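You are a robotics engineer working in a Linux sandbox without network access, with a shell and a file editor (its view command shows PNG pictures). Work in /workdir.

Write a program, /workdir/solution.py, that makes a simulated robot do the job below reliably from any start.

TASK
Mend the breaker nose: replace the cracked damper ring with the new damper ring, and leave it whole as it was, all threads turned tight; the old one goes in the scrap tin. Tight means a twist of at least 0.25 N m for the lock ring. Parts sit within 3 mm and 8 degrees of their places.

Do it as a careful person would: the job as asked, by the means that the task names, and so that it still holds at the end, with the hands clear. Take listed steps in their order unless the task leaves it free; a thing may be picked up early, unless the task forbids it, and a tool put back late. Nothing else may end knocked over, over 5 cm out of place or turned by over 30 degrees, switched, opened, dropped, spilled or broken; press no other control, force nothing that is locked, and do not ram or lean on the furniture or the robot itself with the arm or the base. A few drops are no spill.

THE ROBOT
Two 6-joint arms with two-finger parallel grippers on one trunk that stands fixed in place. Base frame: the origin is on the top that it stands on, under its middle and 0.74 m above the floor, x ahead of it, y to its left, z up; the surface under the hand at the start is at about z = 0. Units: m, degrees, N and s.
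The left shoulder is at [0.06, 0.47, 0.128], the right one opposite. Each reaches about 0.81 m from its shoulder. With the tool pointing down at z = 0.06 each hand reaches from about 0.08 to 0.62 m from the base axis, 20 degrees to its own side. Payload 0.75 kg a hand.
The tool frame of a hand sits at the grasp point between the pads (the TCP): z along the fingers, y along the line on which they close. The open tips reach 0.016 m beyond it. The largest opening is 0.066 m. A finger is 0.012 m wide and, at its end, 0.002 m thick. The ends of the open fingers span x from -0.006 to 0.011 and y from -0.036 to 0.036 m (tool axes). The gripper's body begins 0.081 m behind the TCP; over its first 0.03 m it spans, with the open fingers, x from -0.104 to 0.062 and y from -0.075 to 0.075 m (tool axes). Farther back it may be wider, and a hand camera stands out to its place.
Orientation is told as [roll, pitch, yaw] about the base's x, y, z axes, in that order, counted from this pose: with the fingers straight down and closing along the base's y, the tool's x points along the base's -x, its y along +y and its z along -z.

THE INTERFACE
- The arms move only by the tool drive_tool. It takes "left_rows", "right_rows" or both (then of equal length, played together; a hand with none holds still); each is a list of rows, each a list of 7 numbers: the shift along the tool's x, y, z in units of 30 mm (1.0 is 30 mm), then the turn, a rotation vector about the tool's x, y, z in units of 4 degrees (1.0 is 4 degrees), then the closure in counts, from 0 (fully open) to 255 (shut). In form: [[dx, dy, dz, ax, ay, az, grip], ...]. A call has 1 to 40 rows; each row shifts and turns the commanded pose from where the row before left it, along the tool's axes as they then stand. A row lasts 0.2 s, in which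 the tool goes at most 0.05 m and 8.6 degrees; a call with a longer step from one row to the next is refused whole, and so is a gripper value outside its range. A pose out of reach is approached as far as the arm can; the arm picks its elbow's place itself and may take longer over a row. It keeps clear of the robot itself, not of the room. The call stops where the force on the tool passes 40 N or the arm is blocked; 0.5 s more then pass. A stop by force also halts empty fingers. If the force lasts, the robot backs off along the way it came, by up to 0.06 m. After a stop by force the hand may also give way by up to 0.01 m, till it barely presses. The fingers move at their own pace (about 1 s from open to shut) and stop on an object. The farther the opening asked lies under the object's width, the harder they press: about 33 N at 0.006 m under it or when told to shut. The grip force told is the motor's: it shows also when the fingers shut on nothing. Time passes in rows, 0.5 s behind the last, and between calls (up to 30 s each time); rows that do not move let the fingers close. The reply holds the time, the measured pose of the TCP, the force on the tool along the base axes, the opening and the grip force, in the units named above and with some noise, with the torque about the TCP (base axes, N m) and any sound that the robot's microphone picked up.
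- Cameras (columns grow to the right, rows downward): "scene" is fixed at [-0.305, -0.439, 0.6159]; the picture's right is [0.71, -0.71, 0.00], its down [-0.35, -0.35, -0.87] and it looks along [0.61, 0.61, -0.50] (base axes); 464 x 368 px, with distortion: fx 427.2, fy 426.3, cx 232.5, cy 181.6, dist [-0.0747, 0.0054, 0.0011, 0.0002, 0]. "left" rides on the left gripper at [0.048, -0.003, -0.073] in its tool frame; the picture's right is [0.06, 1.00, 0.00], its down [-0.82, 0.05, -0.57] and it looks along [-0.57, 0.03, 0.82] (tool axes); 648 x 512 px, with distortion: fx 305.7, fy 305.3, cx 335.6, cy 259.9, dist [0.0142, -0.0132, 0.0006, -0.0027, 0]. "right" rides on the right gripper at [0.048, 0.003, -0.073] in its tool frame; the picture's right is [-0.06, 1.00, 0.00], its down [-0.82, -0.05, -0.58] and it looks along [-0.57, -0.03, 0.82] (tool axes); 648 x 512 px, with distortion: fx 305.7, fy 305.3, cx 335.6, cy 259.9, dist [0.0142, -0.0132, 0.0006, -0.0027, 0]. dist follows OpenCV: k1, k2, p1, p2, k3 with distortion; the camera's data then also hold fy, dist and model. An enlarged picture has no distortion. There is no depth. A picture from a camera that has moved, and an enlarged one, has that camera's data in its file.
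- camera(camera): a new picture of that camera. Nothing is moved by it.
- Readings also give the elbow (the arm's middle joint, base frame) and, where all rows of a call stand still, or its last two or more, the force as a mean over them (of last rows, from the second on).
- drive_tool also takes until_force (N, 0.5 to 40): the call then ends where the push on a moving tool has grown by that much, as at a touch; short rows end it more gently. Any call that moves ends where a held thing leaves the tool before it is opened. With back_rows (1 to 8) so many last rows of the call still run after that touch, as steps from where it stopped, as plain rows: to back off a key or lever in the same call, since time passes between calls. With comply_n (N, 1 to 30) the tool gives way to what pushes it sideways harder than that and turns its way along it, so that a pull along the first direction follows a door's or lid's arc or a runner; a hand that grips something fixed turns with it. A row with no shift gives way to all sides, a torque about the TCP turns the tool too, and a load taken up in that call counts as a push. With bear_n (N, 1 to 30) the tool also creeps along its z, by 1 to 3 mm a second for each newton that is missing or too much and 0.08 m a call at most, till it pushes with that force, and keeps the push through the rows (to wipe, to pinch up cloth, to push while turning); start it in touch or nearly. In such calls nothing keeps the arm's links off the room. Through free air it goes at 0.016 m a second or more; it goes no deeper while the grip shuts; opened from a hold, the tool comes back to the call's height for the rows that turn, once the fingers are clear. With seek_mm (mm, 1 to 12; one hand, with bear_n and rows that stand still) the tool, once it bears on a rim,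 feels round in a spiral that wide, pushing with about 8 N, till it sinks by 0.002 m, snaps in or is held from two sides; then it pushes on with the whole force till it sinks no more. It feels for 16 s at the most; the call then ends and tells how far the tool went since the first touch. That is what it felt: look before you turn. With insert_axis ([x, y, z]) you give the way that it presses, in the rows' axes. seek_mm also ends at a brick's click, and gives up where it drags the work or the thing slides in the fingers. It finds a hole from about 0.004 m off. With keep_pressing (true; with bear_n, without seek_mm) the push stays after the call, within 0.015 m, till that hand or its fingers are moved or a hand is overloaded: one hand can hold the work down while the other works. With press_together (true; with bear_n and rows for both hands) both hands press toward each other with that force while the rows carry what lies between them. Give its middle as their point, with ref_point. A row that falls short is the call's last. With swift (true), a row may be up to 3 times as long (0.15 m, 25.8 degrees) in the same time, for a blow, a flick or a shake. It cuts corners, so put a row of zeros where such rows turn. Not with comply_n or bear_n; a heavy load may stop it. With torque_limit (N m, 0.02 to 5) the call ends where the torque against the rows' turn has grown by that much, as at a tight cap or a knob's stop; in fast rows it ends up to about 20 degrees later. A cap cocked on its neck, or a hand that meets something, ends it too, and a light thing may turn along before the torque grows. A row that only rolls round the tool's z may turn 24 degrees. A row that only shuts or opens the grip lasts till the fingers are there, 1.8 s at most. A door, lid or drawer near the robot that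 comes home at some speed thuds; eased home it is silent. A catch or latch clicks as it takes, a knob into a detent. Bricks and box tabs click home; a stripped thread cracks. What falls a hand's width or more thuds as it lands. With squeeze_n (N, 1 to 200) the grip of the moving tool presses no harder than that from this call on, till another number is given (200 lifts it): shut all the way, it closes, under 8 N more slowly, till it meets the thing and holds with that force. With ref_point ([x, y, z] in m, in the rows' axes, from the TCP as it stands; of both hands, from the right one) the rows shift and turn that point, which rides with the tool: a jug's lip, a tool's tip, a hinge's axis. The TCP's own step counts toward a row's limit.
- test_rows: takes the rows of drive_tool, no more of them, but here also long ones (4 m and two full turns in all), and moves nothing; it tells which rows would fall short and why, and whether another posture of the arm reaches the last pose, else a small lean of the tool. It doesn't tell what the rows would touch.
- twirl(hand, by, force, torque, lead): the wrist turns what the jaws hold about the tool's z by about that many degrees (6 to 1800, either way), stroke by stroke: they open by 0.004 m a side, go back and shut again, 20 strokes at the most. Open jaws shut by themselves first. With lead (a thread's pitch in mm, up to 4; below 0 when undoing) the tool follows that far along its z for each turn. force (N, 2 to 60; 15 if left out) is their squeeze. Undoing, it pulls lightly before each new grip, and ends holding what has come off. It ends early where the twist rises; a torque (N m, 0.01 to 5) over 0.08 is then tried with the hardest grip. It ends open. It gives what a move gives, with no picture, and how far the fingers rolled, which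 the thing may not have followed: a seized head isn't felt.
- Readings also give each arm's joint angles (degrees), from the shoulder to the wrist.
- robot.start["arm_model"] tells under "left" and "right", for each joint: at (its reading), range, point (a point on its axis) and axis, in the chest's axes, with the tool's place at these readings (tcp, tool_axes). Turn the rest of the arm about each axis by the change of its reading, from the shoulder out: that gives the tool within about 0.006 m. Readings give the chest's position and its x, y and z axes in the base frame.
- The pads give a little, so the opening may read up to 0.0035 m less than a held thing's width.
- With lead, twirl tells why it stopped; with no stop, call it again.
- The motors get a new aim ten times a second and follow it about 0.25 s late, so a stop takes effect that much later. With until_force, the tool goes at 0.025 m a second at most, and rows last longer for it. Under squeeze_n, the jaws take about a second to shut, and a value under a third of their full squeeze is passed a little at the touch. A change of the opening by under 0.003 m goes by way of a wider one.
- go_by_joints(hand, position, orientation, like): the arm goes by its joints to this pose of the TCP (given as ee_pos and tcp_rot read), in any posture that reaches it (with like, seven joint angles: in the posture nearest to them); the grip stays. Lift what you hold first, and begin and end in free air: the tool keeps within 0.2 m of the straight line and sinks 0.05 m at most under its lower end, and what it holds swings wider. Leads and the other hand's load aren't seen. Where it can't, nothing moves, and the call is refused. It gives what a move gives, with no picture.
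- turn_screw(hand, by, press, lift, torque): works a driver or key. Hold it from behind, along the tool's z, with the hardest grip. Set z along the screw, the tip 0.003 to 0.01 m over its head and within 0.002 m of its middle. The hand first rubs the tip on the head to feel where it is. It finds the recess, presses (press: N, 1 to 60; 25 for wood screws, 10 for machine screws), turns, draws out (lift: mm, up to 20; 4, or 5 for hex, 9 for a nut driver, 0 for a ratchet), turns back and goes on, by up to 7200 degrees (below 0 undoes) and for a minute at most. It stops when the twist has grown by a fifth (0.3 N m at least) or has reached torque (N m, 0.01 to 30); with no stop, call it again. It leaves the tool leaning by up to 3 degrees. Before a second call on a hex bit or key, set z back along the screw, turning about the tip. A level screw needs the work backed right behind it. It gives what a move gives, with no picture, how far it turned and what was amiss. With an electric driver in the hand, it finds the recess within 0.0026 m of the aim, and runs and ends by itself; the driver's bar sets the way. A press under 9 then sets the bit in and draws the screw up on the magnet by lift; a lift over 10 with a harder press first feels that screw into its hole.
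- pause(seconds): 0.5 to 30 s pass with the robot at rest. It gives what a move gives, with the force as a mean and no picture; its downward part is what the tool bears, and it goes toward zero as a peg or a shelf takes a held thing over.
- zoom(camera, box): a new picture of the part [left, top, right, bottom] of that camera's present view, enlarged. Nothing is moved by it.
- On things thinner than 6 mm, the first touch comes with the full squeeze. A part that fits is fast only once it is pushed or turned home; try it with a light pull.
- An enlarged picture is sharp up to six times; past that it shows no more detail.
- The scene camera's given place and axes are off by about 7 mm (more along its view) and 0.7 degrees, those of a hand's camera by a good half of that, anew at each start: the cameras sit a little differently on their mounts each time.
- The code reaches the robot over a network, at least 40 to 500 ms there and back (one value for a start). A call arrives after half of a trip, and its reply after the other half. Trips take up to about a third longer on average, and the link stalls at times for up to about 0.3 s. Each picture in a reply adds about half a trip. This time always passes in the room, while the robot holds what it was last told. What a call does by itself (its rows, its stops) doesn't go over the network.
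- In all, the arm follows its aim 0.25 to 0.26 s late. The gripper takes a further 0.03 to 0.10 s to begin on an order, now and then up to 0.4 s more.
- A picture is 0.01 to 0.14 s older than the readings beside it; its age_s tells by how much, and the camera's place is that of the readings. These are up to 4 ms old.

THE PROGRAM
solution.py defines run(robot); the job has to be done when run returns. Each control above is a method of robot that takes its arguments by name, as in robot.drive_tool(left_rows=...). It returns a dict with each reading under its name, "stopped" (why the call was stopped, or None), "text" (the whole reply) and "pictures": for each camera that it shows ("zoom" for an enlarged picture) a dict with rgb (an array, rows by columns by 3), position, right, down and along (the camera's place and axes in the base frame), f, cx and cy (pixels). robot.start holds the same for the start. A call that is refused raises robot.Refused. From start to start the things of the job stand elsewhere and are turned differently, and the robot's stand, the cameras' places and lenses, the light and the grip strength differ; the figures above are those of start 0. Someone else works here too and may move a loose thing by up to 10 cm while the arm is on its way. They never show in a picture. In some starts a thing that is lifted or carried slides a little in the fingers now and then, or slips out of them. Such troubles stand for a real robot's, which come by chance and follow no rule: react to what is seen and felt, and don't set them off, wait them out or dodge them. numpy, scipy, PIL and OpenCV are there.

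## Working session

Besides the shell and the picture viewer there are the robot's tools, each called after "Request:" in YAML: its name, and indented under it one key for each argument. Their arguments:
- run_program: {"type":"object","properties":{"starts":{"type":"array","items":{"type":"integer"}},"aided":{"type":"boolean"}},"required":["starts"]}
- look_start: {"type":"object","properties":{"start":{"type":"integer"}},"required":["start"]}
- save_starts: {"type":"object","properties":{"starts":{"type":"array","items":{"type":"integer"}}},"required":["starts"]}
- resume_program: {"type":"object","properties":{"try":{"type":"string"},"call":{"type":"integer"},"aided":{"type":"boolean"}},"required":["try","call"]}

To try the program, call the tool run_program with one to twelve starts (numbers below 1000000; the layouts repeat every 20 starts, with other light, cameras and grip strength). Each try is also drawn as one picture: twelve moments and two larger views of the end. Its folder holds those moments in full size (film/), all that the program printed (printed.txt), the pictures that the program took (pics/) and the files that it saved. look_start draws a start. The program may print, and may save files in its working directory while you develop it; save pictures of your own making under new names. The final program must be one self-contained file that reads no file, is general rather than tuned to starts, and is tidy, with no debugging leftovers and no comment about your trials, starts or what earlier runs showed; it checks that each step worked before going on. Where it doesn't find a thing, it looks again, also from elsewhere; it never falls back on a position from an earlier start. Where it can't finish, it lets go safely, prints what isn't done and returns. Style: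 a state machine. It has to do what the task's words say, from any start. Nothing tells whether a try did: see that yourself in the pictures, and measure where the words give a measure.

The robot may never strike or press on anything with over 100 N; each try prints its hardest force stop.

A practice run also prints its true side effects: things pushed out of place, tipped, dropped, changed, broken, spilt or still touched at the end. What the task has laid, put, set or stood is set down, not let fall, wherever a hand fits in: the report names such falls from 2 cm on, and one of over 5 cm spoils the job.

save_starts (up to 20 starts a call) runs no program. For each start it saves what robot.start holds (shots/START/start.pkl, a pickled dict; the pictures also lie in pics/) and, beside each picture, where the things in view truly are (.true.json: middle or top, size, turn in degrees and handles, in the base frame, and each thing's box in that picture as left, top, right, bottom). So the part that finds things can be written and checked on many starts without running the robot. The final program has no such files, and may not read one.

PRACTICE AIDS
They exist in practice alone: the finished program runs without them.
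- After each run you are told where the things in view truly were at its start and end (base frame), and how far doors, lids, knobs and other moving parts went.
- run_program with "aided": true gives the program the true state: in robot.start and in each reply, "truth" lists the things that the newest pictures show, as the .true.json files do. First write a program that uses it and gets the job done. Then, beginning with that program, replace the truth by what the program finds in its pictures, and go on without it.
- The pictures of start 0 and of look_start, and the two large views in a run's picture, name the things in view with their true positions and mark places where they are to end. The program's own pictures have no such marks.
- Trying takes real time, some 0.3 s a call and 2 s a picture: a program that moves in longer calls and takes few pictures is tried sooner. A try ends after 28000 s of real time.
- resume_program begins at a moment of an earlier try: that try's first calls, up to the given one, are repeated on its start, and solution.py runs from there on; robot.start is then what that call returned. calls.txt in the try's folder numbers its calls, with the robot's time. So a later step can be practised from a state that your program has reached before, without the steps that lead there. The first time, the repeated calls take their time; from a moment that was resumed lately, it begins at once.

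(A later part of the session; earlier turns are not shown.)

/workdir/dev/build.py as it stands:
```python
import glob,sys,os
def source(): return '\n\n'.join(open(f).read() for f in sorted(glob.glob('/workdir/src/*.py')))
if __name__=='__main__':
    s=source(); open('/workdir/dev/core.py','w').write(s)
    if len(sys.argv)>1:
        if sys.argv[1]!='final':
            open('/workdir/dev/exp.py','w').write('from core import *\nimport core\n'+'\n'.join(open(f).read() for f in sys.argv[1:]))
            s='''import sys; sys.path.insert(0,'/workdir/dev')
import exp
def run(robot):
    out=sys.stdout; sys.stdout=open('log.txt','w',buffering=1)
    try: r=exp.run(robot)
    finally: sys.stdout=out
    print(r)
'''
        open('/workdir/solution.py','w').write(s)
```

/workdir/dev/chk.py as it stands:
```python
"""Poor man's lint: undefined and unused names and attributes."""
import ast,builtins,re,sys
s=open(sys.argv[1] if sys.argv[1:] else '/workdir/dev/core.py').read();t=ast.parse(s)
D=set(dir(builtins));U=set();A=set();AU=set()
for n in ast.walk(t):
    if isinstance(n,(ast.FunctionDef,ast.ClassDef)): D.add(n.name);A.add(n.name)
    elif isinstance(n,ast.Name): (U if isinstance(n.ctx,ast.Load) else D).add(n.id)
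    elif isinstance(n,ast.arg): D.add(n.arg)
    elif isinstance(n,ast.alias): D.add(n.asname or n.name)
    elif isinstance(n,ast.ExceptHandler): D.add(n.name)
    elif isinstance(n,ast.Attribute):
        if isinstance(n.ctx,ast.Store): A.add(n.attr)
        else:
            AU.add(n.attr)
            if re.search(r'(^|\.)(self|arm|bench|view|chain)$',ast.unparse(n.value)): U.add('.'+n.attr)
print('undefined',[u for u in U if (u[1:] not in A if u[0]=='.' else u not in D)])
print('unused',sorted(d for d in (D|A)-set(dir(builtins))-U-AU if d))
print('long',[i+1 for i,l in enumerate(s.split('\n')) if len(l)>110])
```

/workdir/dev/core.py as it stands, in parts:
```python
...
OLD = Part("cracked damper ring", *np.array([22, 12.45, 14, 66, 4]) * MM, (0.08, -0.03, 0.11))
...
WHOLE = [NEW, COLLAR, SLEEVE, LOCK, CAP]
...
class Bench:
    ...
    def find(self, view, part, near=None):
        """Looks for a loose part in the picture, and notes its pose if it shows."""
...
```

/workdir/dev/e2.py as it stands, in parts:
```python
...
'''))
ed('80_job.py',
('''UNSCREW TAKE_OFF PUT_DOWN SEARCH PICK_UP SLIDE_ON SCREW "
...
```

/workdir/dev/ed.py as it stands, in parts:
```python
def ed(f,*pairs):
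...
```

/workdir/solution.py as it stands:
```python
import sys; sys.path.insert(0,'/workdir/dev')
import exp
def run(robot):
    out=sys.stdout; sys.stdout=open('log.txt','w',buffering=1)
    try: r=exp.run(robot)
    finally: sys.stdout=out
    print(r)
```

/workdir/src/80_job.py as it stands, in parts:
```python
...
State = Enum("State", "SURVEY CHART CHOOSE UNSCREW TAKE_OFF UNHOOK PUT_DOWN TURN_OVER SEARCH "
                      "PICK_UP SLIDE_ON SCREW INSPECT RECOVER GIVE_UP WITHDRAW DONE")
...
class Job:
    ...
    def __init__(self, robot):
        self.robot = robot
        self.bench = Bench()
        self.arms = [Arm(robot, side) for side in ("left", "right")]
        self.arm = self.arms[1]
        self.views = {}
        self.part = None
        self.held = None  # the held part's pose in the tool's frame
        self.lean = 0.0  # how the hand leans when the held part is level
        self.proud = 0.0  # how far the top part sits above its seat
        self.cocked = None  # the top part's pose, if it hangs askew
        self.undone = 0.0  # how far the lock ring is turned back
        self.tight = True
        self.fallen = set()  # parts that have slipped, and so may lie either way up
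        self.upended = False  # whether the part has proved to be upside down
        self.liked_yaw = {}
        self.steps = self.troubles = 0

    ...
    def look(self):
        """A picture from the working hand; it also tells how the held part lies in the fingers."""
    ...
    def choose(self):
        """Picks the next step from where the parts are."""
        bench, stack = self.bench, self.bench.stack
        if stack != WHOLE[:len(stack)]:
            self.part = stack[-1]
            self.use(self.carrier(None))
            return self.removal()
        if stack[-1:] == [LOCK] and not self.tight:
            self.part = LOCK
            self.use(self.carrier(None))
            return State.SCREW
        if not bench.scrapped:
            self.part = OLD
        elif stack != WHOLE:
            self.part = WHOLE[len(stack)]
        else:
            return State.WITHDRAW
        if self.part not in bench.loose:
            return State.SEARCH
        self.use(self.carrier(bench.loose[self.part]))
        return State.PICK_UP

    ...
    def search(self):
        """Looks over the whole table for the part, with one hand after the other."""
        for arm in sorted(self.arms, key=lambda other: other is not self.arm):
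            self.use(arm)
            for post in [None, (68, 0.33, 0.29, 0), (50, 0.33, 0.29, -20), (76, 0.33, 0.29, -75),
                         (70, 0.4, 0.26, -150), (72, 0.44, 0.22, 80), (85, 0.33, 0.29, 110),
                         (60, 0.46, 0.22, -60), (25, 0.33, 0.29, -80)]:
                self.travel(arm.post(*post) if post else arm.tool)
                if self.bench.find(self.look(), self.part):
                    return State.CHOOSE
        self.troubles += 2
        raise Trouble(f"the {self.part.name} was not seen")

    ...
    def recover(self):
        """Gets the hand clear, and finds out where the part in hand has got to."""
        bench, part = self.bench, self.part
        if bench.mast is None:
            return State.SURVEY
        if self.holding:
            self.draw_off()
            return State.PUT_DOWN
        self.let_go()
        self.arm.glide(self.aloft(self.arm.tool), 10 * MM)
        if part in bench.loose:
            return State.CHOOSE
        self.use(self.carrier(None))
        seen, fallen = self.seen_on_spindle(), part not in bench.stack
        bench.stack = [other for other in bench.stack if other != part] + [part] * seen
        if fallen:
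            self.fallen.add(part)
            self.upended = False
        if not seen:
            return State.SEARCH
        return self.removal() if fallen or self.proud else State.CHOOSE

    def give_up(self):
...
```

```bash
cd /workdir/dev; python3 - <<'E'
from ed import ed
ed('80_job.py',("""        self.upended = False  # whether""","""        self.missed = set()  # parts that a search has not found
        self.upended = False  # whether"""),
("""        self.troubles += 2
""","""        self.missed.add(self.part)
        self.troubles += 2
"""),("""        if not bench.scrapped:
            self.part = OLD
""","""        if not bench.scrapped and (OLD not in self.missed or stack == WHOLE):
            self.part = OLD
"""),("""        if not seen:
            return State.SEARCH
""","""        if not seen:
            return State.CHOOSE if part in self.missed else State.SEARCH
        self.missed.discard(part)
"""),("""                if self.bench.find(self.look(), self.part):
""","""                if self.bench.find(self.look(), self.part):
                    self.missed.discard(self.part)
"""))
E
cd ..; python3 dev/build.py dev/j.py; python3 dev/chk.py
```

```text
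undefined []
unused ['_', '__init__', 'choose', 'give_up', 'inspect', 'pick_up', 'put_down', 'recover', 'screw', 'search', 'survey', 'take_off', 'turn_over', 'unhook', 'unscrew', 'withdraw']
long []
```

Request:
run_program:
  starts: [300,302,305,307,310,312,314,316,317,318,319,331]
  aided: true

```text
start 300: the program ran to its end; ended at 746 s after 311 calls; force stops 0; side effects: none; picture: runs/039_start300/film.png
truly, at the start (base frame, m): new damper ring middle [0.289, 0.136, 0.007], turned 169.0 degrees; thrust collar middle [0.285, 0.04, 0.084], turned -90.0 degrees; grip sleeve middle [0.285, 0.04, 0.105], turned -90.0 degrees; lock ring middle [0.285, 0.04, 0.127], turned -90.0 degrees; dust cap middle [0.285, 0.04, 0.145], turned -90.0 degrees; cracked damper ring middle [0.285, 0.04, 0.073], turned -90.0 degrees; breaker leaflet middle [0.532, 0.169, 0.133], turned -88.0 degrees; demolition breaker middle [0.539, -0.374, 0.04], turned -90.0 degrees; scrap tin middle [0.175, -0.059, 0.018], turned -86.0 degrees
truly, at the end (base frame, m): new damper ring middle [0.285, 0.04, 0.073], turned 22.0 degrees; thrust collar middle [0.285, 0.04, 0.084], turned -89.0 degrees; grip sleeve middle [0.285, 0.04, 0.105], turned -89.0 degrees; lock ring middle [0.285, 0.04, 0.127], turned 4.0 degrees; dust cap middle [0.285, 0.04, 0.145], turned -90.0 degrees; cracked damper ring middle [0.175, -0.058, 0.011], turned -25.0 degrees; scrap tin top [0.176, -0.06, 0.004], turned -85.0 degrees; breaker leaflet middle [0.532, 0.169, 0.133], turned -88.0 degrees; demolition breaker middle [0.539, -0.374, 0.04], turned -90.0 degrees
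calls 311 t 746 real 1053 []

start 302: the program ran to its end; ended at 621 s after 328 calls; force stops 0; side effects: none; picture: runs/039_start302/film.png
truly, at the start (base frame, m): new damper ring middle [0.277, 0.255, 0.007], turned -21.0 degrees; grip sleeve middle [0.235, 0.04, 0.105], turned -90.0 degrees; lock ring middle [0.235, 0.04, 0.127], turned -90.0 degrees; dust cap middle [0.235, 0.04, 0.145], turned -90.0 degrees; cracked damper ring middle [0.235, 0.04, 0.073], turned -90.0 degrees; scrap tin top [0.151, -0.134, 0.004], turned -91.0 degrees; breaker leaflet middle [0.469, 0.06, 0.133], turned -91.0 degrees; demolition breaker middle [0.489, -0.374, 0.04], turned -90.0 degrees
truly, at the end (base frame, m): new damper ring middle [0.235, 0.04, 0.073], turned -44.0 degrees; thrust collar middle [0.235, 0.04, 0.084], turned 49.0 degrees; grip sleeve middle [0.235, 0.04, 0.105], turned -90.0 degrees; lock ring middle [0.235, 0.04, 0.127], turned 13.0 degrees; dust cap middle [0.235, 0.04, 0.145], turned 179.0 degrees; cracked damper ring middle [0.152, -0.137, 0.011], turned -155.0 degrees; scrap tin top [0.152, -0.133, 0.004], turned -91.0 degrees; demolition breaker middle [0.489, -0.374, 0.04], turned -90.0 degrees; breaker leaflet middle [0.469, 0.06, 0.133], turned -91.0 degrees; scrap tin middle [0.152, -0.133, 0.018], turned -91.0 degrees
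calls 328 t 620 real 938 ['81 lock e held thing left the tool; the commanded pose is now the measured one']

start 305: the program ran to its end; ended at 675 s after 322 calls; force stops 0; side effects: none; picture: runs/039_start305/film.png
truly, at the start (base frame, m): new damper ring middle [0.315, 0.137, 0.007], turned 164.0 degrees; thrust collar middle [0.285, 0.04, 0.084], turned -90.0 degrees; grip sleeve middle [0.285, 0.04, 0.105], turned -90.0 degrees; lock ring middle [0.285, 0.04, 0.127], turned -90.0 degrees; dust cap middle [0.285, 0.04, 0.145], turned -90.0 degrees; cracked damper ring middle [0.285, 0.04, 0.073], turned -90.0 degrees; scrap tin top [0.3, -0.105, 0.004], turned -92.0 degrees; scrap tin middle [0.3, -0.105, 0.018], turned -92.0 degrees; breaker leaflet middle [0.55, 0.097, 0.133], turned -87.0 degrees
truly, at the end (base frame, m): new damper ring middle [0.285, 0.039, 0.073], turned 14.0 degrees; thrust collar middle [0.285, 0.04, 0.084], turned -91.0 degrees; grip sleeve middle [0.285, 0.04, 0.105], turned -90.0 degrees; lock ring middle [0.285, 0.04, 0.127], turned 8.0 degrees; dust cap middle [0.285, 0.04, 0.145], turned -91.0 degrees; cracked damper ring middle [0.299, -0.103, 0.011], turned -68.0 degrees; scrap tin top [0.301, -0.104, 0.004], turned -92.0 degrees; demolition breaker middle [0.539, -0.374, 0.04], turned -90.0 degrees; breaker leaflet middle [0.55, 0.097, 0.133], turned -87.0 degrees; scrap tin middle [0.301, -0.104, 0.018], turned -92.0 degrees
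calls 322 t 675 real 961 []

start 307: the program ran to its end; ended at 586 s after 297 calls; force stops 0; side effects: none; picture: runs/039_start307/film.png
truly, at the start (base frame, m): new damper ring middle [0.095, 0.196, 0.007], turned -4.0 degrees; grip sleeve middle [0.185, -0.01, 0.105], turned -90.0 degrees; lock ring middle [0.185, -0.01, 0.127], turned -90.0 degrees; dust cap middle [0.185, -0.01, 0.145], turned -90.0 degrees; cracked damper ring middle [0.185, -0.01, 0.073], turned -90.0 degrees; scrap tin top [0.165, -0.257, 0.004], turned -96.0 degrees; breaker leaflet middle [0.363, 0.087, 0.133], turned -80.0 degrees; scrap tin middle [0.165, -0.257, 0.018], turned -96.0 degrees; demolition breaker middle [0.439, -0.424, 0.04], turned -90.0 degrees
truly, at the end (base frame, m): new damper ring middle [0.185, -0.01, 0.073], turned -16.0 degrees; thrust collar middle [0.185, -0.01, 0.084], turned -90.0 degrees; grip sleeve middle [0.185, -0.01, 0.105], turned -89.0 degrees; lock ring middle [0.185, -0.01, 0.127], turned 13.0 degrees; dust cap middle [0.185, -0.01, 0.145], turned -90.0 degrees; cracked damper ring middle [0.168, -0.26, 0.011], turned -171.0 degrees; scrap tin top [0.165, -0.257, 0.004], turned -96.0 degrees; demolition breaker middle [0.439, -0.424, 0.04], turned -90.0 degrees; breaker leaflet middle [0.363, 0.087, 0.133], turned -80.0 degrees; scrap tin middle [0.165, -0.257, 0.018], turned -96.0 degrees
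calls 297 t 586 real 922 []

start 310: the program ran to its end; ended at 698 s after 332 calls; force stops 0; side effects: none; picture: runs/039_start310/film.png
truly, at the start (base frame, m): new damper ring middle [0.326, 0.128, 0.007], turned 85.0 degrees; grip sleeve middle [0.335, -0.01, 0.105], turned -90.0 degrees; lock ring middle [0.335, -0.01, 0.127], turned -90.0 degrees; dust cap middle [0.335, -0.01, 0.145], turned -90.0 degrees; cracked damper ring middle [0.335, -0.01, 0.073], turned -90.0 degrees; scrap tin top [0.444, -0.183, 0.004], turned -61.0 degrees; breaker leaflet middle [0.502, 0.149, 0.133], turned -90.0 degrees; scrap tin middle [0.444, -0.183, 0.018], turned -61.0 degrees; extension bar middle [0.035, 0.29, 0.009], turned -94.0 degrees
truly, at the end (base frame, m): new damper ring middle [0.335, -0.01, 0.073], turned -163.0 degrees; thrust collar middle [0.335, -0.01, 0.084], turned -90.0 degrees; grip sleeve middle [0.335, -0.01, 0.105], turned -92.0 degrees; lock ring middle [0.335, -0.01, 0.127], turned 16.0 degrees; dust cap middle [0.335, -0.01, 0.145], turned -91.0 degrees; cracked damper ring middle [0.444, -0.178, 0.011], turned -122.0 degrees; scrap tin top [0.446, -0.182, 0.004], turned -61.0 degrees; breaker leaflet middle [0.502, 0.149, 0.133], turned -90.0 degrees; demolition breaker middle [0.589, -0.424, 0.04], turned -90.0 degrees; scrap tin middle [0.446, -0.182, 0.018], turned -61.0 degrees
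calls 332 t 698 real 990 []

start 312: the program ran to its end; ended at 656 s after 324 calls; force stops 0; side effects: none; picture: runs/039_start312/film.png
truly, at the start (base frame, m): new damper ring middle [0.283, 0.162, 0.007], turned 31.0 degrees; thrust collar middle [0.285, 0.04, 0.084], turned -90.0 degrees; grip sleeve middle [0.285, 0.04, 0.105], turned -90.0 degrees; lock ring middle [0.285, 0.04, 0.127], turned -90.0 degrees; dust cap middle [0.285, 0.04, 0.145], turned -90.0 degrees; cracked damper ring middle [0.285, 0.04, 0.073], turned -90.0 degrees; scrap tin top [0.212, -0.148, 0.004], turned -92.0 degrees; breaker leaflet middle [0.478, 0.076, 0.133], turned -86.0 degrees; scrap tin middle [0.212, -0.148, 0.018], turned -92.0 degrees
truly, at the end (base frame, m): new damper ring middle [0.285, 0.04, 0.073], turned 23.0 degrees; thrust collar middle [0.285, 0.04, 0.084], turned -90.0 degrees; grip sleeve middle [0.285, 0.04, 0.105], turned -90.0 degrees; lock ring middle [0.285, 0.04, 0.127], turned 9.0 degrees; dust cap middle [0.285, 0.04, 0.145], turned 169.0 degrees; cracked damper ring middle [0.21, -0.147, 0.011], turned -31.0 degrees; scrap tin top [0.212, -0.148, 0.004], turned -92.0 degrees; demolition breaker middle [0.539, -0.374, 0.04], turned -90.0 degrees; breaker leaflet middle [0.478, 0.076, 0.133], turned -86.0 degrees; scrap tin middle [0.212, -0.148, 0.018], turned -92.0 degrees
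calls 324 t 656 real 963 []

start 314: the program ran to its end; ended at 641 s after 324 calls; force stops 0; side effects: none; picture: runs/039_start314/film.png
truly, at the start (base frame, m): new damper ring middle [0.247, -0.048, 0.007], turned -84.0 degrees; grip sleeve middle [0.185, 0.04, 0.105], turned -90.0 degrees; lock ring middle [0.185, 0.04, 0.127], turned -90.0 degrees; dust cap middle [0.185, 0.04, 0.145], turned -90.0 degrees; cracked damper ring middle [0.185, 0.04, 0.073], turned -90.0 degrees; scrap tin top [0.136, -0.202, 0.004], turned -61.0 degrees; breaker leaflet middle [0.428, 0.077, 0.133], turned -82.0 degrees; scrap tin middle [0.136, -0.202, 0.018], turned -61.0 degrees; demolition breaker middle [0.439, -0.374, 0.04], turned -90.0 degrees
truly, at the end (base frame, m): new damper ring middle [0.185, 0.04, 0.073], turned -94.0 degrees; grip sleeve middle [0.185, 0.04, 0.105], turned -90.0 degrees; lock ring middle [0.185, 0.04, 0.127], turned -3.0 degrees; dust cap middle [0.185, 0.04, 0.145], turned -90.0 degrees; cracked damper ring middle [0.14, -0.202, 0.011], turned -133.0 degrees; scrap tin top [0.136, -0.202, 0.004], turned -61.0 degrees; demolition breaker middle [0.439, -0.374, 0.04], turned -90.0 degrees; breaker leaflet middle [0.428, 0.077, 0.133], turned -82.0 degrees; scrap tin middle [0.136, -0.202, 0.018], turned -61.0 degrees
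calls 324 t 641 real 934 ['210 collar Trouble: the fingers missed the thrust collar']

start 316: the program ran to its end; ended at 663 s after 335 calls; force stops 0; side effects: none; picture: runs/039_start316/film.png
truly, at the start (base frame, m): new damper ring middle [0.295, 0.205, 0.007], turned -72.0 degrees; thrust collar middle [0.285, 0.04, 0.084], turned -90.0 degrees; grip sleeve middle [0.285, 0.04, 0.105], turned -90.0 degrees; lock ring middle [0.285, 0.04, 0.127], turned -90.0 degrees; dust cap middle [0.285, 0.04, 0.145], turned -90.0 degrees; cracked damper ring middle [0.285, 0.04, 0.073], turned -90.0 degrees; scrap tin top [0.233, -0.143, 0.004], turned -64.0 degrees; scrap tin middle [0.233, -0.143, 0.018], turned -64.0 degrees; breaker leaflet middle [0.491, 0.0, 0.133], turned -87.0 degrees
truly, at the end (base frame, m): new damper ring middle [0.285, 0.04, 0.073], turned -86.0 degrees; thrust collar middle [0.285, 0.04, 0.084], turned -90.0 degrees; grip sleeve middle [0.285, 0.04, 0.105], turned -90.0 degrees; lock ring middle [0.285, 0.04, 0.127], turned 0.0 degrees; dust cap middle [0.285, 0.04, 0.145], turned -90.0 degrees; cracked damper ring middle [0.232, -0.143, 0.011], turned -29.0 degrees; scrap tin top [0.233, -0.143, 0.004], turned -64.0 degrees; demolition breaker middle [0.539, -0.374, 0.04], turned -90.0 degrees; scrap tin middle [0.233, -0.143, 0.018], turned -64.0 degrees; breaker leaflet middle [0.491, 0.0, 0.133], turned -87.0 degrees
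calls 335 t 662 real 987 []

start 317: the program ran to its end; ended at 573 s after 296 calls; force stops 0; side effects: none; picture: runs/039_start317/film.png
truly, at the start (base frame, m): new damper ring middle [0.113, 0.086, 0.007], turned -110.0 degrees; thrust collar middle [0.235, -0.01, 0.084], turned -90.0 degrees; grip sleeve middle [0.235, -0.01, 0.105], turned -90.0 degrees; lock ring middle [0.235, -0.01, 0.127], turned -90.0 degrees; dust cap middle [0.235, -0.01, 0.145], turned -90.0 degrees; cracked damper ring middle [0.235, -0.01, 0.073], turned -90.0 degrees; scrap tin top [0.182, -0.199, 0.004], turned -102.0 degrees; breaker leaflet middle [0.453, 0.078, 0.133], turned -81.0 degrees; scrap tin middle [0.182, -0.199, 0.018], turned -102.0 degrees
truly, at the end (base frame, m): new damper ring middle [0.235, -0.01, 0.073], turned -98.0 degrees; thrust collar middle [0.235, -0.01, 0.084], turned -90.0 degrees; grip sleeve middle [0.235, -0.01, 0.105], turned -88.0 degrees; lock ring middle [0.235, -0.01, 0.127], turned 3.0 degrees; dust cap middle [0.235, -0.01, 0.145], turned -86.0 degrees; cracked damper ring middle [0.182, -0.201, 0.011], turned -173.0 degrees; scrap tin top [0.182, -0.199, 0.004], turned -102.0 degrees; demolition breaker middle [0.489, -0.424, 0.04], turned -90.0 degrees; breaker leaflet middle [0.453, 0.078, 0.133], turned -81.0 degrees; scrap tin middle [0.182, -0.199, 0.018], turned -102.0 degrees
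calls 296 t 573 real 886 []

start 318: the program ran to its end; ended at 579 s after 293 calls; force stops 0; side effects: none; picture: runs/039_start318/film.png
truly, at the start (base frame, m): new damper ring middle [0.114, -0.018, 0.007], turned 36.0 degrees; grip sleeve middle [0.235, -0.01, 0.105], turned -90.0 degrees; lock ring middle [0.235, -0.01, 0.127], turned -90.0 degrees; dust cap middle [0.235, -0.01, 0.145], turned -90.0 degrees; cracked damper ring middle [0.235, -0.01, 0.073], turned -90.0 degrees; scrap tin top [0.174, -0.243, 0.004], turned -123.0 degrees; scrap tin middle [0.174, -0.243, 0.018], turned -123.0 degrees; demolition breaker middle [0.489, -0.424, 0.04], turned -90.0 degrees; breaker leaflet middle [0.481, 0.038, 0.133], turned -85.0 degrees
truly, at the end (base frame, m): new damper ring middle [0.235, -0.01, 0.073], turned 142.0 degrees; thrust collar middle [0.235, -0.01, 0.084], turned -90.0 degrees; grip sleeve middle [0.235, -0.01, 0.105], turned -89.0 degrees; lock ring middle [0.235, -0.01, 0.127], turned 6.0 degrees; dust cap middle [0.235, -0.01, 0.145], turned -90.0 degrees; cracked damper ring middle [0.175, -0.242, 0.011], turned -15.0 degrees; scrap tin top [0.174, -0.242, 0.004], turned -123.0 degrees; demolition breaker middle [0.489, -0.424, 0.04], turned -90.0 degrees; scrap tin middle [0.174, -0.242, 0.018], turned -123.0 degrees; breaker leaflet middle [0.481, 0.038, 0.133], turned -85.0 degrees
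calls 293 t 579 real 886 []

start 319: the program ran to its end; ended at 618 s after 314 calls; force stops 0; side effects: none; picture: runs/039_start319/film.png
truly, at the start (base frame, m): new damper ring middle [0.212, -0.129, 0.007], turned -162.0 degrees; grip sleeve middle [0.235, -0.01, 0.105], turned -90.0 degrees; lock ring middle [0.235, -0.01, 0.127], turned -90.0 degrees; dust cap middle [0.235, -0.01, 0.145], turned -90.0 degrees; cracked damper ring middle [0.235, -0.01, 0.073], turned -90.0 degrees; scrap tin top [0.192, -0.255, 0.004], turned -91.0 degrees; demolition breaker middle [0.489, -0.424, 0.04], turned -90.0 degrees; scrap tin middle [0.192, -0.255, 0.018], turned -91.0 degrees; breaker leaflet middle [0.432, 0.112, 0.133], turned -88.0 degrees
truly, at the end (base frame, m): new damper ring middle [0.235, -0.01, 0.073], turned 153.0 degrees; thrust collar middle [0.235, -0.01, 0.084], turned 131.0 degrees; grip sleeve middle [0.235, -0.01, 0.105], turned -88.0 degrees; lock ring middle [0.235, -0.01, 0.127], turned 23.0 degrees; dust cap middle [0.235, -0.01, 0.145], turned -90.0 degrees; cracked damper ring middle [0.19, -0.258, 0.011], turned -160.0 degrees; scrap tin top [0.192, -0.255, 0.004], turned -91.0 degrees; demolition breaker middle [0.489, -0.424, 0.04], turned -90.0 degrees; breaker leaflet middle [0.432, 0.112, 0.133], turned -88.0 degrees; scrap tin middle [0.192, -0.255, 0.018], turned -91.0 degrees
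calls 314 t 618 real 909 []

start 331: the program ran to its end; ended at 587 s after 304 calls; force stops 0; side effects: none; picture: runs/039_start331/film.png
truly, at the start (base frame, m): new damper ring middle [0.071, 0.117, 0.007], turned 94.0 degrees; grip sleeve middle [0.235, -0.01, 0.105], turned -90.0 degrees; lock ring middle [0.235, -0.01, 0.127], turned -90.0 degrees; dust cap middle [0.235, -0.01, 0.145], turned -90.0 degrees; cracked damper ring middle [0.235, -0.01, 0.073], turned -90.0 degrees; scrap tin top [0.248, -0.245, 0.004], turned -117.0 degrees; scrap tin middle [0.248, -0.245, 0.018], turned -117.0 degrees; breaker leaflet middle [0.507, 0.107, 0.133], turned -88.0 degrees; demolition breaker middle [0.489, -0.424, 0.04], turned -90.0 degrees
truly, at the end (base frame, m): new damper ring middle [0.235, -0.01, 0.073], turned 102.0 degrees; thrust collar middle [0.235, -0.01, 0.084], turned -90.0 degrees; grip sleeve middle [0.235, -0.01, 0.105], turned -89.0 degrees; lock ring middle [0.235, -0.01, 0.127], turned 4.0 degrees; dust cap middle [0.235, -0.01, 0.145], turned -90.0 degrees; cracked damper ring middle [0.247, -0.244, 0.011], turned 171.0 degrees; scrap tin top [0.248, -0.245, 0.004], turned -117.0 degrees; demolition breaker middle [0.489, -0.424, 0.04], turned -90.0 degrees; scrap tin middle [0.248, -0.245, 0.018], turned -117.0 degrees; breaker leaflet middle [0.507, 0.107, 0.133], turned -88.0 degrees
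calls 304 t 587 real 912 []
```

```bash
cd /workdir && python3 dev/build.py final && python3 dev/chk.py solution.py; wc -l solution.py; grep -n -i -E "truth|open\(|pickle|imwrite|debug|TODO" solution.py | head -20; ls; ls src dev
```

```text
undefined []
unused ['_', '__init__', 'choose', 'give_up', 'inspect', 'pick_up', 'put_down', 'recover', 'screw', 'search', 'survey', 'take_off', 'turn_over', 'unhook', 'unscrew', 'withdraw']
long []
1737 solution.py
dev
pics
runs
shots
solution.py
src
start0
v
dev:
R11.pkl
S.pkl
S12.pkl
__pycache__
a0.txt
a1.py
a1.txt
a2.py
a3.py
a4.py
a5.py
a6.py
askew.pkl
build.py
cfg.py
chk.py
core.py
core_t35.py
draw.py
e0.py
e1.py
e2.py
e3.py
e4.py
ed.py
exp.py
fp
j.py
kin0.py
lab.py
lg.sh
ln.sh
lockstates.pkl
m1.png
m2.py
mont.py
plot.py
pm.py
rec.py
resume.txt
side.pkl
slip.txt
solution_032.py
src_backup_026
src_backup_030
src_backup_032
t1.py
t10.py
t11.py
t12.py
t13.py
t14.py
t15.py
t16.py
t17.py
t18.py
t19.py
t2.py
t20.py
t21.py
t22.py
t23.py
t24.py
t25.py
t26.py
t27.py
t28.py
t29.py
t3.py
t30.py
t31.py
t32.py
t33.py
t34.py
t35.py
t35_0.txt
t35_1.txt
t36.py
t37.py
t38.py
t39.py
t4.py
t40.py
t41.py
t42.py
t43.py
t44.py
t45.py
t5.py
t6.py
t7.py
t8.py
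t9.py
vis0.py
x_drop.py
x_flip.py
x_gap.py
x_hand.py
x_slip.py

src:
00_head.py
10_geometry.py
20_edges.py
30_fingers.py
35_table.py
40_jig.py
45_tin.py
50_parts.py
60_arm.py
70_bench.py
80_job.py
```

```bash
cd /workdir && sed -n 1,520p solution.py
```

```text
"""Mends the breaker nose: swaps its cracked damper ring for the new one.

Lengths are in metres and angles in radians. Poses are 4 x 4 matrices in the base frame.
"""
from collections import namedtuple
from enum import Enum
from functools import cache
from itertools import product

import cv2
import numpy as np
from scipy.spatial.transform import Rotation

MM = 1e-3
DEG = np.pi / 180


class Trouble(Exception):
    """A step did not work."""


# ---------------------------------------------------------------- geometry

UP = np.array([0.0, 0.0, 1.0])
FINGERS_DOWN = np.diag([-1.0, 1.0, -1.0])
norm = np.linalg.norm
inverse = np.linalg.inv


def turn(vector):
    return cv2.Rodrigues(np.array(vector, float))[0]


def pose(position, rotation=np.eye(3)):
    frame = np.eye(4)
    frame[:3, :3], frame[:3, 3] = rotation, position
    return frame


def carried(frame, points):
    return points @ frame[:3, :3].T + frame[:3, 3]


def raised(frame, height):
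    return pose(height * UP) @ frame


def nudged(frame, step, pivot=None):
    """The frame shifted by step[:3] and turned by step[3:] about the pivot (else its origin)."""
    pivot = frame[:3, 3] if pivot is None else pivot
    return pose(pivot + step[:3], turn(step[3:6])) @ pose(-pivot) @ frame


def gap(goal, frame):
    """The step that nudges the frame onto the goal."""
    rotation = Rotation.from_matrix(goal[:3, :3] @ frame[:3, :3].T)
    return np.r_[goal[:3, 3] - frame[:3, 3], rotation.as_rotvec()]


def wrapped(angle):
    return (angle + np.pi) % (2 * np.pi) - np.pi


def bearing(vector):
    return np.arctan2(vector[1], vector[0])


def slopes(function, x):
    """The function's value and its Jacobian at x."""
    value = function(x)
    return value, np.array([(function(x + 1e-6 * e) - value) / 1e-6 for e in np.eye(len(x))]).T


def level(position, yaw=0.0):
    return pose(position, turn(yaw * UP))


def tilted(position, axis):
    """The pose whose z axis is tipped from the upright straight to that axis."""
    hinge = np.cross(UP, axis)
    return pose(position, turn(hinge * np.arctan2(norm(hinge), axis[2]) / max(norm(hinge), 1e-9)))


# ---------------------------------------------------------------- pictures and edge fitting

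RED, YELLOW, LIGHT = 0, 1, 2


def tints_of(rgb):
    """How much redder, yellower and lighter than the wooden table each pixel is."""
    red, green, blue = np.moveaxis(np.log(rgb + 8), -1, 0)
    tints = np.dstack([red - green, green - blue, (red + green + blue) / 3])
    warm = tints[(tints[..., RED] > 0.06) & (tints[..., YELLOW] > 0.18) & (tints[..., LIGHT] > 4.2)]
    return tints - np.median(warm, 0) if len(warm) else tints


class View:
    """A picture with its lens, the pose of its camera and the pixels that the hand covers."""

    def __init__(self, picture):
        self.rgb = picture["rgb"]
        self.smooth = cv2.GaussianBlur(self.rgb.astype("f4"), (0, 0), 0.8)
        self.tints = tints_of(self.smooth)
        self.size = np.array(self.rgb.shape[1::-1])
        self.focal = np.array([picture["f"], picture.get("fy", picture["f"])])
        self.centre = np.array([picture["cx"], picture["cy"]])
        self.distortion = picture.get("dist", np.zeros(5))
        axes = np.array([picture["right"], picture["down"], picture["along"]]).T
        self.camera = pose(picture["position"], Rotation.from_matrix(axes).as_matrix())
        self.covered = np.zeros(self.rgb.shape[:2], "u1")

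    def pixels(self, points, frame=np.eye(4)):
        """Where points, given in that frame, show in the picture."""
        seen = carried(inverse(self.camera) @ frame, points)
        depth = np.maximum(seen[..., 2], MM)
        x, y = seen[..., 0] / depth, seen[..., 1] / depth
        k1, k2, p1, p2, k3 = self.distortion
        r = np.minimum(x * x + y * y, 3)
        gain = 1 + r * (k1 + r * (k2 + r * k3))
        bent = [x * gain + 2 * p1 * x * y + p2 * (r + 2 * x * x),
                y * gain + 2 * p2 * x * y + p1 * (r + 2 * y * y)]
        return np.stack(bent, -1) * self.focal + self.centre

    def shows(self, pixels, margin=3):
        inside = np.clip(pixels, margin, self.size - 1 - margin)
        column, row = np.moveaxis(inside.round().astype(int), -1, 0)
        return (inside == pixels).all(-1) & (self.covered[row, column] == 0)

    def cover(self, points, frame, value=1):
        hull = cv2.convexHull(self.pixels(points, frame).round().astype("i4"))
        cv2.fillConvexPoly(self.covered, hull, value)

    def eye(self, frame):
        """The camera's place in that frame."""
        return carried(inverse(frame), self.camera[:3, 3])


def sample(image, pixels, how=cv2.INTER_LINEAR):
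    return cv2.remap(image, pixels.astype("f4"), None, how, borderMode=cv2.BORDER_REPLICATE)


# An outline is an array with a row for each of its points: the place, the direction of the edge,
# and how log red, green and blue change from the edge's left to its right (zeros: any way).
PLACE, ALONG, CHANGE = slice(0, 3), slice(3, 6), slice(6, 9)
ANY, BRIGHTER = (0, 0, 0), (1, 1, 1)
Fit = namedtuple("Fit", "frame share count information")


def hit_count(fit):
    return fit.count


def evidence(fit):
    return fit.count * fit.share ** 2


def line(start, end, count, change=ANY, span=(0, 1)):
    start, way = np.array(start, float), np.subtract(end, start)
    places = start + way * np.linspace(*span, count)[:, None]
    return np.c_[places, np.tile([*way / norm(way), *change], (count, 1))]


def polygon(corners, z, trim, spacing, change=ANY):
    sides = []
    for start, end in zip(corners, np.roll(corners, -1, 0)):
        length = norm(end - start)
        count = max(5, int(length / spacing))
        sides.append(line([*start, z], [*end, z], count, change, (trim / length, 1 - trim / length)))
    return np.vstack(sides)


def rectangle(x_from, x_to, half_y, *rest):
    return polygon([(x_from, -half_y), (x_to, -half_y), (x_to, half_y), (x_from, half_y)], *rest)


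def circle(radius, z, count, change=ANY, x=0.0, y=0.0):
    angle = np.arange(count) * 2 * np.pi / count
    cos, sin, zero = np.cos(angle), np.sin(angle), np.zeros(count)
    return np.c_[x + radius * cos, y + radius * sin, zero + z, -sin, cos, zero,
                 np.tile(change, (count, 1))]


def facing(outline, eye):
    """Which points of a level, anticlockwise outline have their outer wall toward the eye."""
    return ((eye - outline[:, PLACE]) * np.cross(outline[:, ALONG], UP)).sum(1) > 0


def behind(points, eye, drums):
    """Which points the drums (radius, foot, top; round the z axis) hide from the eye."""
    hidden = np.zeros(len(points), bool)
    ray = eye - points
    nearest = -(points[:, :2] * ray[:, :2]).sum(1) / (ray[:, :2] ** 2).sum(1)
    for radius, foot, top in drums:
        limits = [np.clip((z - points[:, 2]) / ray[:, 2], 0, 1) for z in (foot, top)]
        closest = points[:, :2] + np.clip(nearest, *limits)[:, None] * ray[:, :2]
        hidden |= (top > points[:, 2] + MM / 2) & (norm(closest, axis=1) < radius)
    return hidden


def cross_directions(view, outline, frame):
    """An outline's pixels, and there the directions along and across it."""
    pixels = view.pixels(outline[:, PLACE], frame)
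    along = view.pixels(outline[:, PLACE] + 1e-4 * outline[:, ALONG], frame) - pixels
    along /= norm(along, axis=1)[:, None] + 1e-12
    return pixels, along, along[:, ::-1] * [-1, 1]


def nearest_edges(view, outline, frame, reach):
    """For each point, the best edge within reach (pixels): its pixel, normal and weight."""
    pixels, along, across = cross_directions(view, outline, frame)
    steps = np.arange(-reach - 2, reach + 2.01, 0.5)
    scan = pixels[:, None] + steps[:, None] * across[:, None]
    colours = np.mean([sample(view.smooth, scan + aside * along[:, None], cv2.INTER_CUBIC)
                       for aside in (-1.2, 0, 1.2)], 0)
    strength = norm(colours[:, 2:] - colours[:, :-2], axis=2)
    logs = np.log(np.maximum(colours, 0) + 10)
    agreement = np.einsum("nkc,nc->nk", logs[:, 2:] - logs[:, :-2], outline[:, CHANGE])
    score = np.where(outline[:, CHANGE].any(1)[:, None],
                     np.sqrt(100 * np.maximum(agreement, 0) * strength), strength)[:, 1:-1]
    before, here, after = strength[:, :-2], strength[:, 1:-1], strength[:, 2:]
    score = score * ((here >= before) & (here > after)) * np.exp(-0.5 * (steps[2:-2] / reach) ** 2)
    best = np.arange(len(pixels)), score.argmax(1)
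    fine = 0.25 * (before - after) / np.minimum(before - 2 * here + after, -1e-6)
    found = pixels + (steps[2:-2][best[1]] + np.clip(fine[best], -0.5, 0.5))[:, None] * across
    weight = np.minimum(1, score[best] / 12) * (score[best] > 2.5) * view.shows(found)
    return found, across, weight


def fit_outline(view, outline_at, guess, spread, reaches, pivot=None, start=None):
    """Moves a thing from its guessed pose till its outline lies on the picture's edges.

    outline_at(frame) gives the points that show at that pose; spread tells how far off
    the guess may be along and about each of its own axes.
    """
    def frame_at(x):
        return guess @ nudged(np.eye(4), x, pivot)

    def misses(x):
        return ((view.pixels(outline[:, PLACE], frame_at(x)) - found) * across).sum(1)

    x = np.zeros(6) if start is None else np.array(start, float)
    prior = np.diag(1 / np.square(spread))
    for reach in reaches:
        outline = outline_at(frame_at(x))
        outline = outline[view.shows(view.pixels(outline[:, PLACE], frame_at(x)))]
        if len(outline) < 12:
            return Fit(guess, 0.0, 0, 0 * prior)
        found, across, weight = nearest_edges(view, outline, frame_at(x), reach)
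        for scale in reach / np.array([2, 3, 4]):
            miss, slope = slopes(misses, x)
            trust = weight / (1 + (miss / scale) ** 2) ** 2 / scale ** 2
            information = slope.T @ (slope * trust[:, None])
            x = x - np.linalg.solve(information + prior, slope.T @ (miss * trust) + prior @ x)
    hits = (abs(misses(x)) < 0.4 * reaches[-1]) & (weight > 0)
    return Fit(frame_at(x), hits.mean(), hits.sum(), information)


# ---------------------------------------------------------------- the fingers in a hand's picture

def finger_outline(opening):
    edges = []
    for side in (-1, 1):
        outer_top, outer_tip, near_tip, far_tip, far_top = (
            (np.array(corner) * MM + [0, opening / 2, 0]) * [1, side, 1] for corner in
            [(14.32, 15.44, -15), (8.12, 1.94, 16), (8.12, -0.06, 16), (-1.74, -0.06, 16.1),
             (-25.92, 6.69, -50)])
        finger = np.vstack([line(outer_tip, outer_top, 20, BRIGHTER, (0.05, 0.9)),
                            line(far_tip, near_tip, 10, BRIGHTER, (0.15, 0.85)),
                            line(far_top, far_tip, 24, BRIGHTER, (0, 0.96))])
        finger[:, ALONG] *= -side
        edges.append(finger)
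    return np.vstack(edges)


def fit_fingers(view, tool, opening):
    """The tool's pose as the picture of its empty fingers shows it."""
    outline = finger_outline(opening)
    across = cross_directions(view, outline, tool)[2]
    light = cv2.GaussianBlur(np.clip(view.smooth.max(2), 45, 90), (0, 0), 3)
    shifts = np.mgrid[-7:8, -7:8, -7:8].reshape(3, -1).T * 2 * MM
    pixels = view.pixels(outline[:, PLACE] + shifts[:, None], tool)
    contrast = (sample(light, pixels + 4 * across) - sample(light, pixels - 4 * across)).mean(1)
    return fit_outline(view, lambda frame: outline, tool, [4 * MM] * 3 + [0.3 * DEG] * 3,
                       (12, 8, 5, 3, 2, 2), view.eye(tool), [*shifts[contrast.argmax()], 0, 0, 0])


def cover_fingers(view, tool, opening):
    corners = np.array([(9, -0.5, 16.5), (9, 2.5, 16.5), (-2.5, -0.5, 16.5), (-27, 6, -50),
                        (15.5, 16, -15), (18, 45, -45), (-20, 45, -55)]) * MM
    for side in (-1, 1):
        view.cover((corners + [0, opening / 2, 0]) * [1, side, 1], tool)


# ---------------------------------------------------------------- the table seen from above

CELL = 2 * MM
TABLE = np.dstack(np.mgrid[-0.12:0.6:CELL, -0.54:0.54:CELL, 0:1])
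PATCH = np.dstack(np.mgrid[-50:51, -50:51, 0:1]) * CELL


def from_above(view, z):
    """The picture's tints laid on the table's cells at that height, and which cells it shows."""
    pixels = view.pixels(TABLE + z * UP)
    return sample(view.tints, pixels), view.shows(pixels)


def wooden(tints):
    red, yellow, light = np.moveaxis(tints, -1, 0)
    return (abs(red) < 0.08) & (abs(yellow) < 0.11) & (red + yellow > -0.13) & (light > -1)


def blurred(chart, width):
    return cv2.GaussianBlur(chart.astype("f4"), (0, 0), width / CELL)


def depth_in(region):
    """How far each cell lies inside the region."""
    return CELL * cv2.distanceTransform(region.astype("u1"), cv2.DIST_L2, 5)


def at_cells(chart, points):
    return sample(chart.astype("f4"), np.atleast_2d(points - TABLE[0, 0])[None, :, 1::-1] / CELL)[0]


def around(position, radius):
    return norm((TABLE - position)[..., :2], axis=2) < radius


def hoop(radius):
    return (abs(norm(PATCH, axis=2) - radius) < 2.5 * MM).astype("u1")


def peaks(score, count, apart):
    """The places of a chart's highest scores."""
    score = score.copy()
    for _ in range(count):
        best = np.unravel_index(score.argmax(), score.shape)
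        if score[best] <= 0:
            return
        yield TABLE[best]
        score[around(TABLE[best], apart)] = 0


# ---------------------------------------------------------------- the jig in a picture

SHAFT_TOP, SPINDLE_TOP = 134 * MM, 152.15 * MM
TO_BLUE = (-1, 0, 1)
PLATE = rectangle(-56.1 * MM, 56.1 * MM, 62 * MM, 7.3 * MM, 6 * MM, 4 * MM, (1, 0, -1))
LABEL = rectangle(-53.56 * MM, -42.37 * MM, 35.08 * MM, 7.9 * MM, 1.5 * MM, 3 * MM, (-1, -0.5, 0.5))
FLANGE = rectangle(-35.9 * MM, 35.9 * MM, 35.9 * MM, 17.6 * MM, 9 * MM, 5 * MM, TO_BLUE)
WASHERS = np.vstack([circle(6.87 * MM, 8.9 * MM, 16, TO_BLUE, x * MM, y * MM)
                     for x in (-46, 46) for y in (-52, 52)])
SOCKET = polygon(circle(5.94 * MM, 0, 6)[:, :2], SPINDLE_TOP, MM, MM, BRIGHTER)
JIG_DRUMS = np.array([(30, 17, 58), (23, 58, 66), (13, 66, 133), (9, 133, 151)]) * MM


def jig_outline(eye, drums, details):
    """The jig's edges that show from the eye, past the drums of the parts on it."""
    if details:
        edges = [rim[~facing(rim, eye)] for rim in (PLATE, FLANGE, WASHERS)]
    else:
        edges = [PLATE.copy()]
        edges[0][facing(PLATE, eye), 2] = 0
    outline = np.vstack([*edges, LABEL])
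    outline = outline[~behind(outline[:, PLACE], eye, [*JIG_DRUMS, *drums])]
    return np.vstack([outline, SOCKET]) if details else outline


def slide_onto_plate(view, jig, drums):
    """The jig's pose, swung about the camera till the plate's outline meets the blue plate."""
    eye = view.eye(jig)
    outline = jig_outline(eye, drums, False)[::2]
    warmth = np.log(view.smooth[..., 0] + 10) - np.log(view.smooth[..., 2] + 10)
    gradient = np.dstack(np.gradient(cv2.GaussianBlur(warmth, (0, 0), 1.6))[::-1])
    gradient[[0, -1]] = gradient[:, [0, -1]] = 0
    shifts = np.mgrid[-80:81:2, -80:81:2].reshape(2, -1).T
    trials = []
    for yaw in np.arange(-9, 10, 3) * DEG:
        frame = jig @ pose([0, 0, 0], turn(yaw * UP))
        pixels, _, across = cross_directions(view, outline, frame)
        rise = (sample(gradient, pixels + shifts[:, None]) * across).sum(2) * outline[:, CHANGE][:, 0]
        score = np.clip(rise, -0.1, 0.1).mean(1)
        trials.append((score.max(), frame, shifts[score.argmax()]))
    _, frame, shift = max(trials, key=lambda trial: trial[0])
    goal = view.pixels(np.zeros(3), frame) + shift
    spot = np.zeros(2)
    for _ in range(3):
        pixel, slope = slopes(lambda xy: view.pixels(np.r_[xy, 0], frame), spot)
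        spot += np.linalg.solve(slope, goal - pixel)
    eye, spot = view.eye(frame), np.r_[spot, 0]
    swing = np.cross(eye / norm(eye), (eye - spot) / norm(eye - spot))
    return frame @ nudged(np.eye(4), np.r_[0.35 * spot, 0.65 * swing], eye)


def lean_onto_socket(view, jig):
    """The jig's pose, leant about its foot till the spindle's top meets the dark socket."""
    shifts = np.mgrid[-14:14.1:0.5, -14:14.1:0.5, 0:1].reshape(3, -1).T * MM
    light = np.log(view.smooth.min(2) + 10)
    core, inside, outside = (
        sample(light, view.pixels(SOCKET[:, PLACE] * [scale, scale, 1] + shifts[:, None], jig))
        for scale in (0.35, 0.75, 1.2))
    score = np.clip(outside - inside, -0.3, 0.3).mean(1) - np.c_[core, inside].std(1)
    return jig @ pose([0, 0, 0], turn(np.cross(UP, shifts[score.argmax()]) / SPINDLE_TOP))


def fit_jig(view, jig, drums):
    """The jig's pose as this picture shows it, from a near guess."""
    def fit(guess, details, lean, reaches):
        return fit_outline(view, lambda frame: jig_outline(view.eye(frame), drums, details), guess,
                           [15 * MM] * 3 + [lean, lean, 3 * DEG], reaches)

    best = fit(jig, True, 2 * DEG, (5, 3, 2, 2))
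    for reaches in [(12, 8, 5, 3), (5, 4, 3)]:
        if best.share < 0.9:
            frame = fit(jig, False, 0.1 * DEG, reaches).frame
            other = fit(lean_onto_socket(view, frame), True, 3 * DEG, (4, 3, 2, 2))
            best = max(best, other, fit(other.frame, True, 2 * DEG, (8, 5, 3, 2, 2)), key=hit_count)
    return best


def blue_places(view):
    """Guesses at the jig's pose, wherever the table looks blue."""
    tints, shown = from_above(view, 7 * MM)
    blue = shown & (tints[..., RED] < -0.25) & (tints[..., YELLOW] < -0.3)
    places = list(peaks(blurred(blue, 45 * MM) - 0.05, 2, 0.1))
    return [level(place, yaw) for yaw in sorted(np.arange(-36, 37, 18) * DEG, key=abs) for place in places]


def find_jig(view, guesses, drums):
    """The fit of the jig with its cap on, from guesses that may be far off and lean; or None."""
    def merit(fit):
        return fit.count > 100 and looks_like(view, CAP, fit.frame @ pose(CAP.seat * UP)) and fit.share

    eye = view.camera[:3, 3]
    leans = [np.zeros(3), *circle(4.5 * DEG, 0, 6)[:, PLACE], *circle(9 * DEG, 0, 8)[:, PLACE]]
    for guess in guesses:
        best = fit_jig(view, guess, drums)
        for lean in leans:
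            if merit(best) < 0.88:
                ray = turn(-lean) @ (guess[:3, 3] - eye)
                standing = pose(eye - ray * eye[2] / ray[2], guess[:3, :3])
                slid = slide_onto_plate(view, nudged(standing, np.r_[0, 0, 0, lean], eye), drums)
                best = max(best, fit_jig(view, slid, drums), key=merit)
        if merit(best) > 0.68:
            return best
    return None


# ---------------------------------------------------------------- the tin in a picture

TIN_HALF = np.array([64, 54]) * MM
TIN_RIM, TIN_FLOOR = 35 * MM, 4 * MM


def outside_box(points, frame, half):
    """How far points lie outside a level rectangle; inside it is negative."""
    beyond = abs(carried(inverse(frame), points)[..., :2]) - half
    return norm(np.maximum(beyond, 0), axis=-1) + np.minimum(beyond.max(-1), 0)


def find_tin(view, region):
    """The pose of the tin, a rim that is grey inside and warmer outside, and how clear it is."""
    tints, shown = from_above(view, TIN_RIM)
    grey = shown * np.clip((-0.25 - tints[..., RED] - tints[..., YELLOW]) / 0.2, -0.5, 0.5)
    trials = []
    for yaw in np.arange(0, 180, 4) * DEG:
        beyond = outside_box(PATCH, level([0, 0, 0], yaw), TIN_HALF)
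        stencil = -beyond * np.exp(-0.5 * (beyond / (4 * MM)) ** 2)
        stencil /= abs(stencil).sum()
        in_sight = cv2.filter2D(shown.astype("f4"), -1, abs(stencil))
        score = 2 * cv2.filter2D(grey, -1, stencil) / np.maximum(in_sight, 0.7) * region
        trials.append((level(TABLE.reshape(-1, 3)[score.argmax()], yaw), score.max()))
    return max(trials, key=lambda trial: trial[1])


# ---------------------------------------------------------------- the parts in a picture

# All parts are tubes; a part's frame lies in the middle of its foot. The seat is the foot's
# height on the spindle, and the pinch is how far above the foot the fingertips hold it. The hue
# tells how much redder and yellower than the table it is, and by how much that may vary.
Part = namedtuple("Part", "name radius bore height seat pinch hue")
CAP = Part("dust cap", *np.array([16.8, 9.8, 21, 134, 8]) * MM, (0.7, -0.2, 0.2))
LOCK = Part("lock ring", *np.array([19, 12.35, 12, 121, 4]) * MM, (-0.16, -0.26, 0.11))
SLEEVE = Part("grip sleeve", *np.array([25.8, 12.5, 32, 89, 14]) * MM, (-0.17, -0.28, 0.11))
COLLAR = Part("thrust collar", *np.array([21, 12.35, 9, 80, 3]) * MM, (0.02, 0.44, 0.2))
OLD = Part("cracked damper ring", *np.array([22, 12.45, 14, 66, 4]) * MM, (0.08, -0.03, 0.11))
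NEW = OLD._replace(name="new damper ring", hue=(0.43, 0.37, 0.18))
BEVEL = 0.8 * MM
GRAZING = 18 * DEG


def middle(part, frame):
    return carried(frame, part.height / 2 * UP)


def topped(part, frame, way):
    """The part's pose, counting as its top that end which looks this way."""
    axis = frame[:3, 2] * np.copysign(1, frame[:3, 2] @ way)
    return tilted(middle(part, frame), axis) @ pose(-part.height / 2 * UP)


def elevation(part, eye):
    """How steeply the eye looks onto the part's top."""
    return np.arctan2(eye[2] - part.height, norm(eye[:2]))


def tube_outline(part, eye):
    """The edges of a part that show from an eye above its middle; a wall seen edge-on has only one."""
    def arc(radius, z, least, most):
        rim = circle(radius, z, 48)
        toward = eye[:2] - rim[:, :2]
        front = (toward * rim[:, :2]).sum(1) / norm(toward, axis=1) / radius
        return rim[(front >= least) & (front <= most)]

    def radius_at_brim(rim):
        return norm(rim[:, :2] + (eye[:2] - rim[:, :2]) * (brim - BEVEL) / eye[2], axis=1)

    brim, blur = part.height - BEVEL, 0.013 * norm(eye)
    foot, floor = arc(part.radius, BEVEL, 0.2, 2), circle(part.bore, BEVEL, 48)
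    edges = [arc(part.radius - 0.7 * BEVEL, part.height, 0.5, 2),
```

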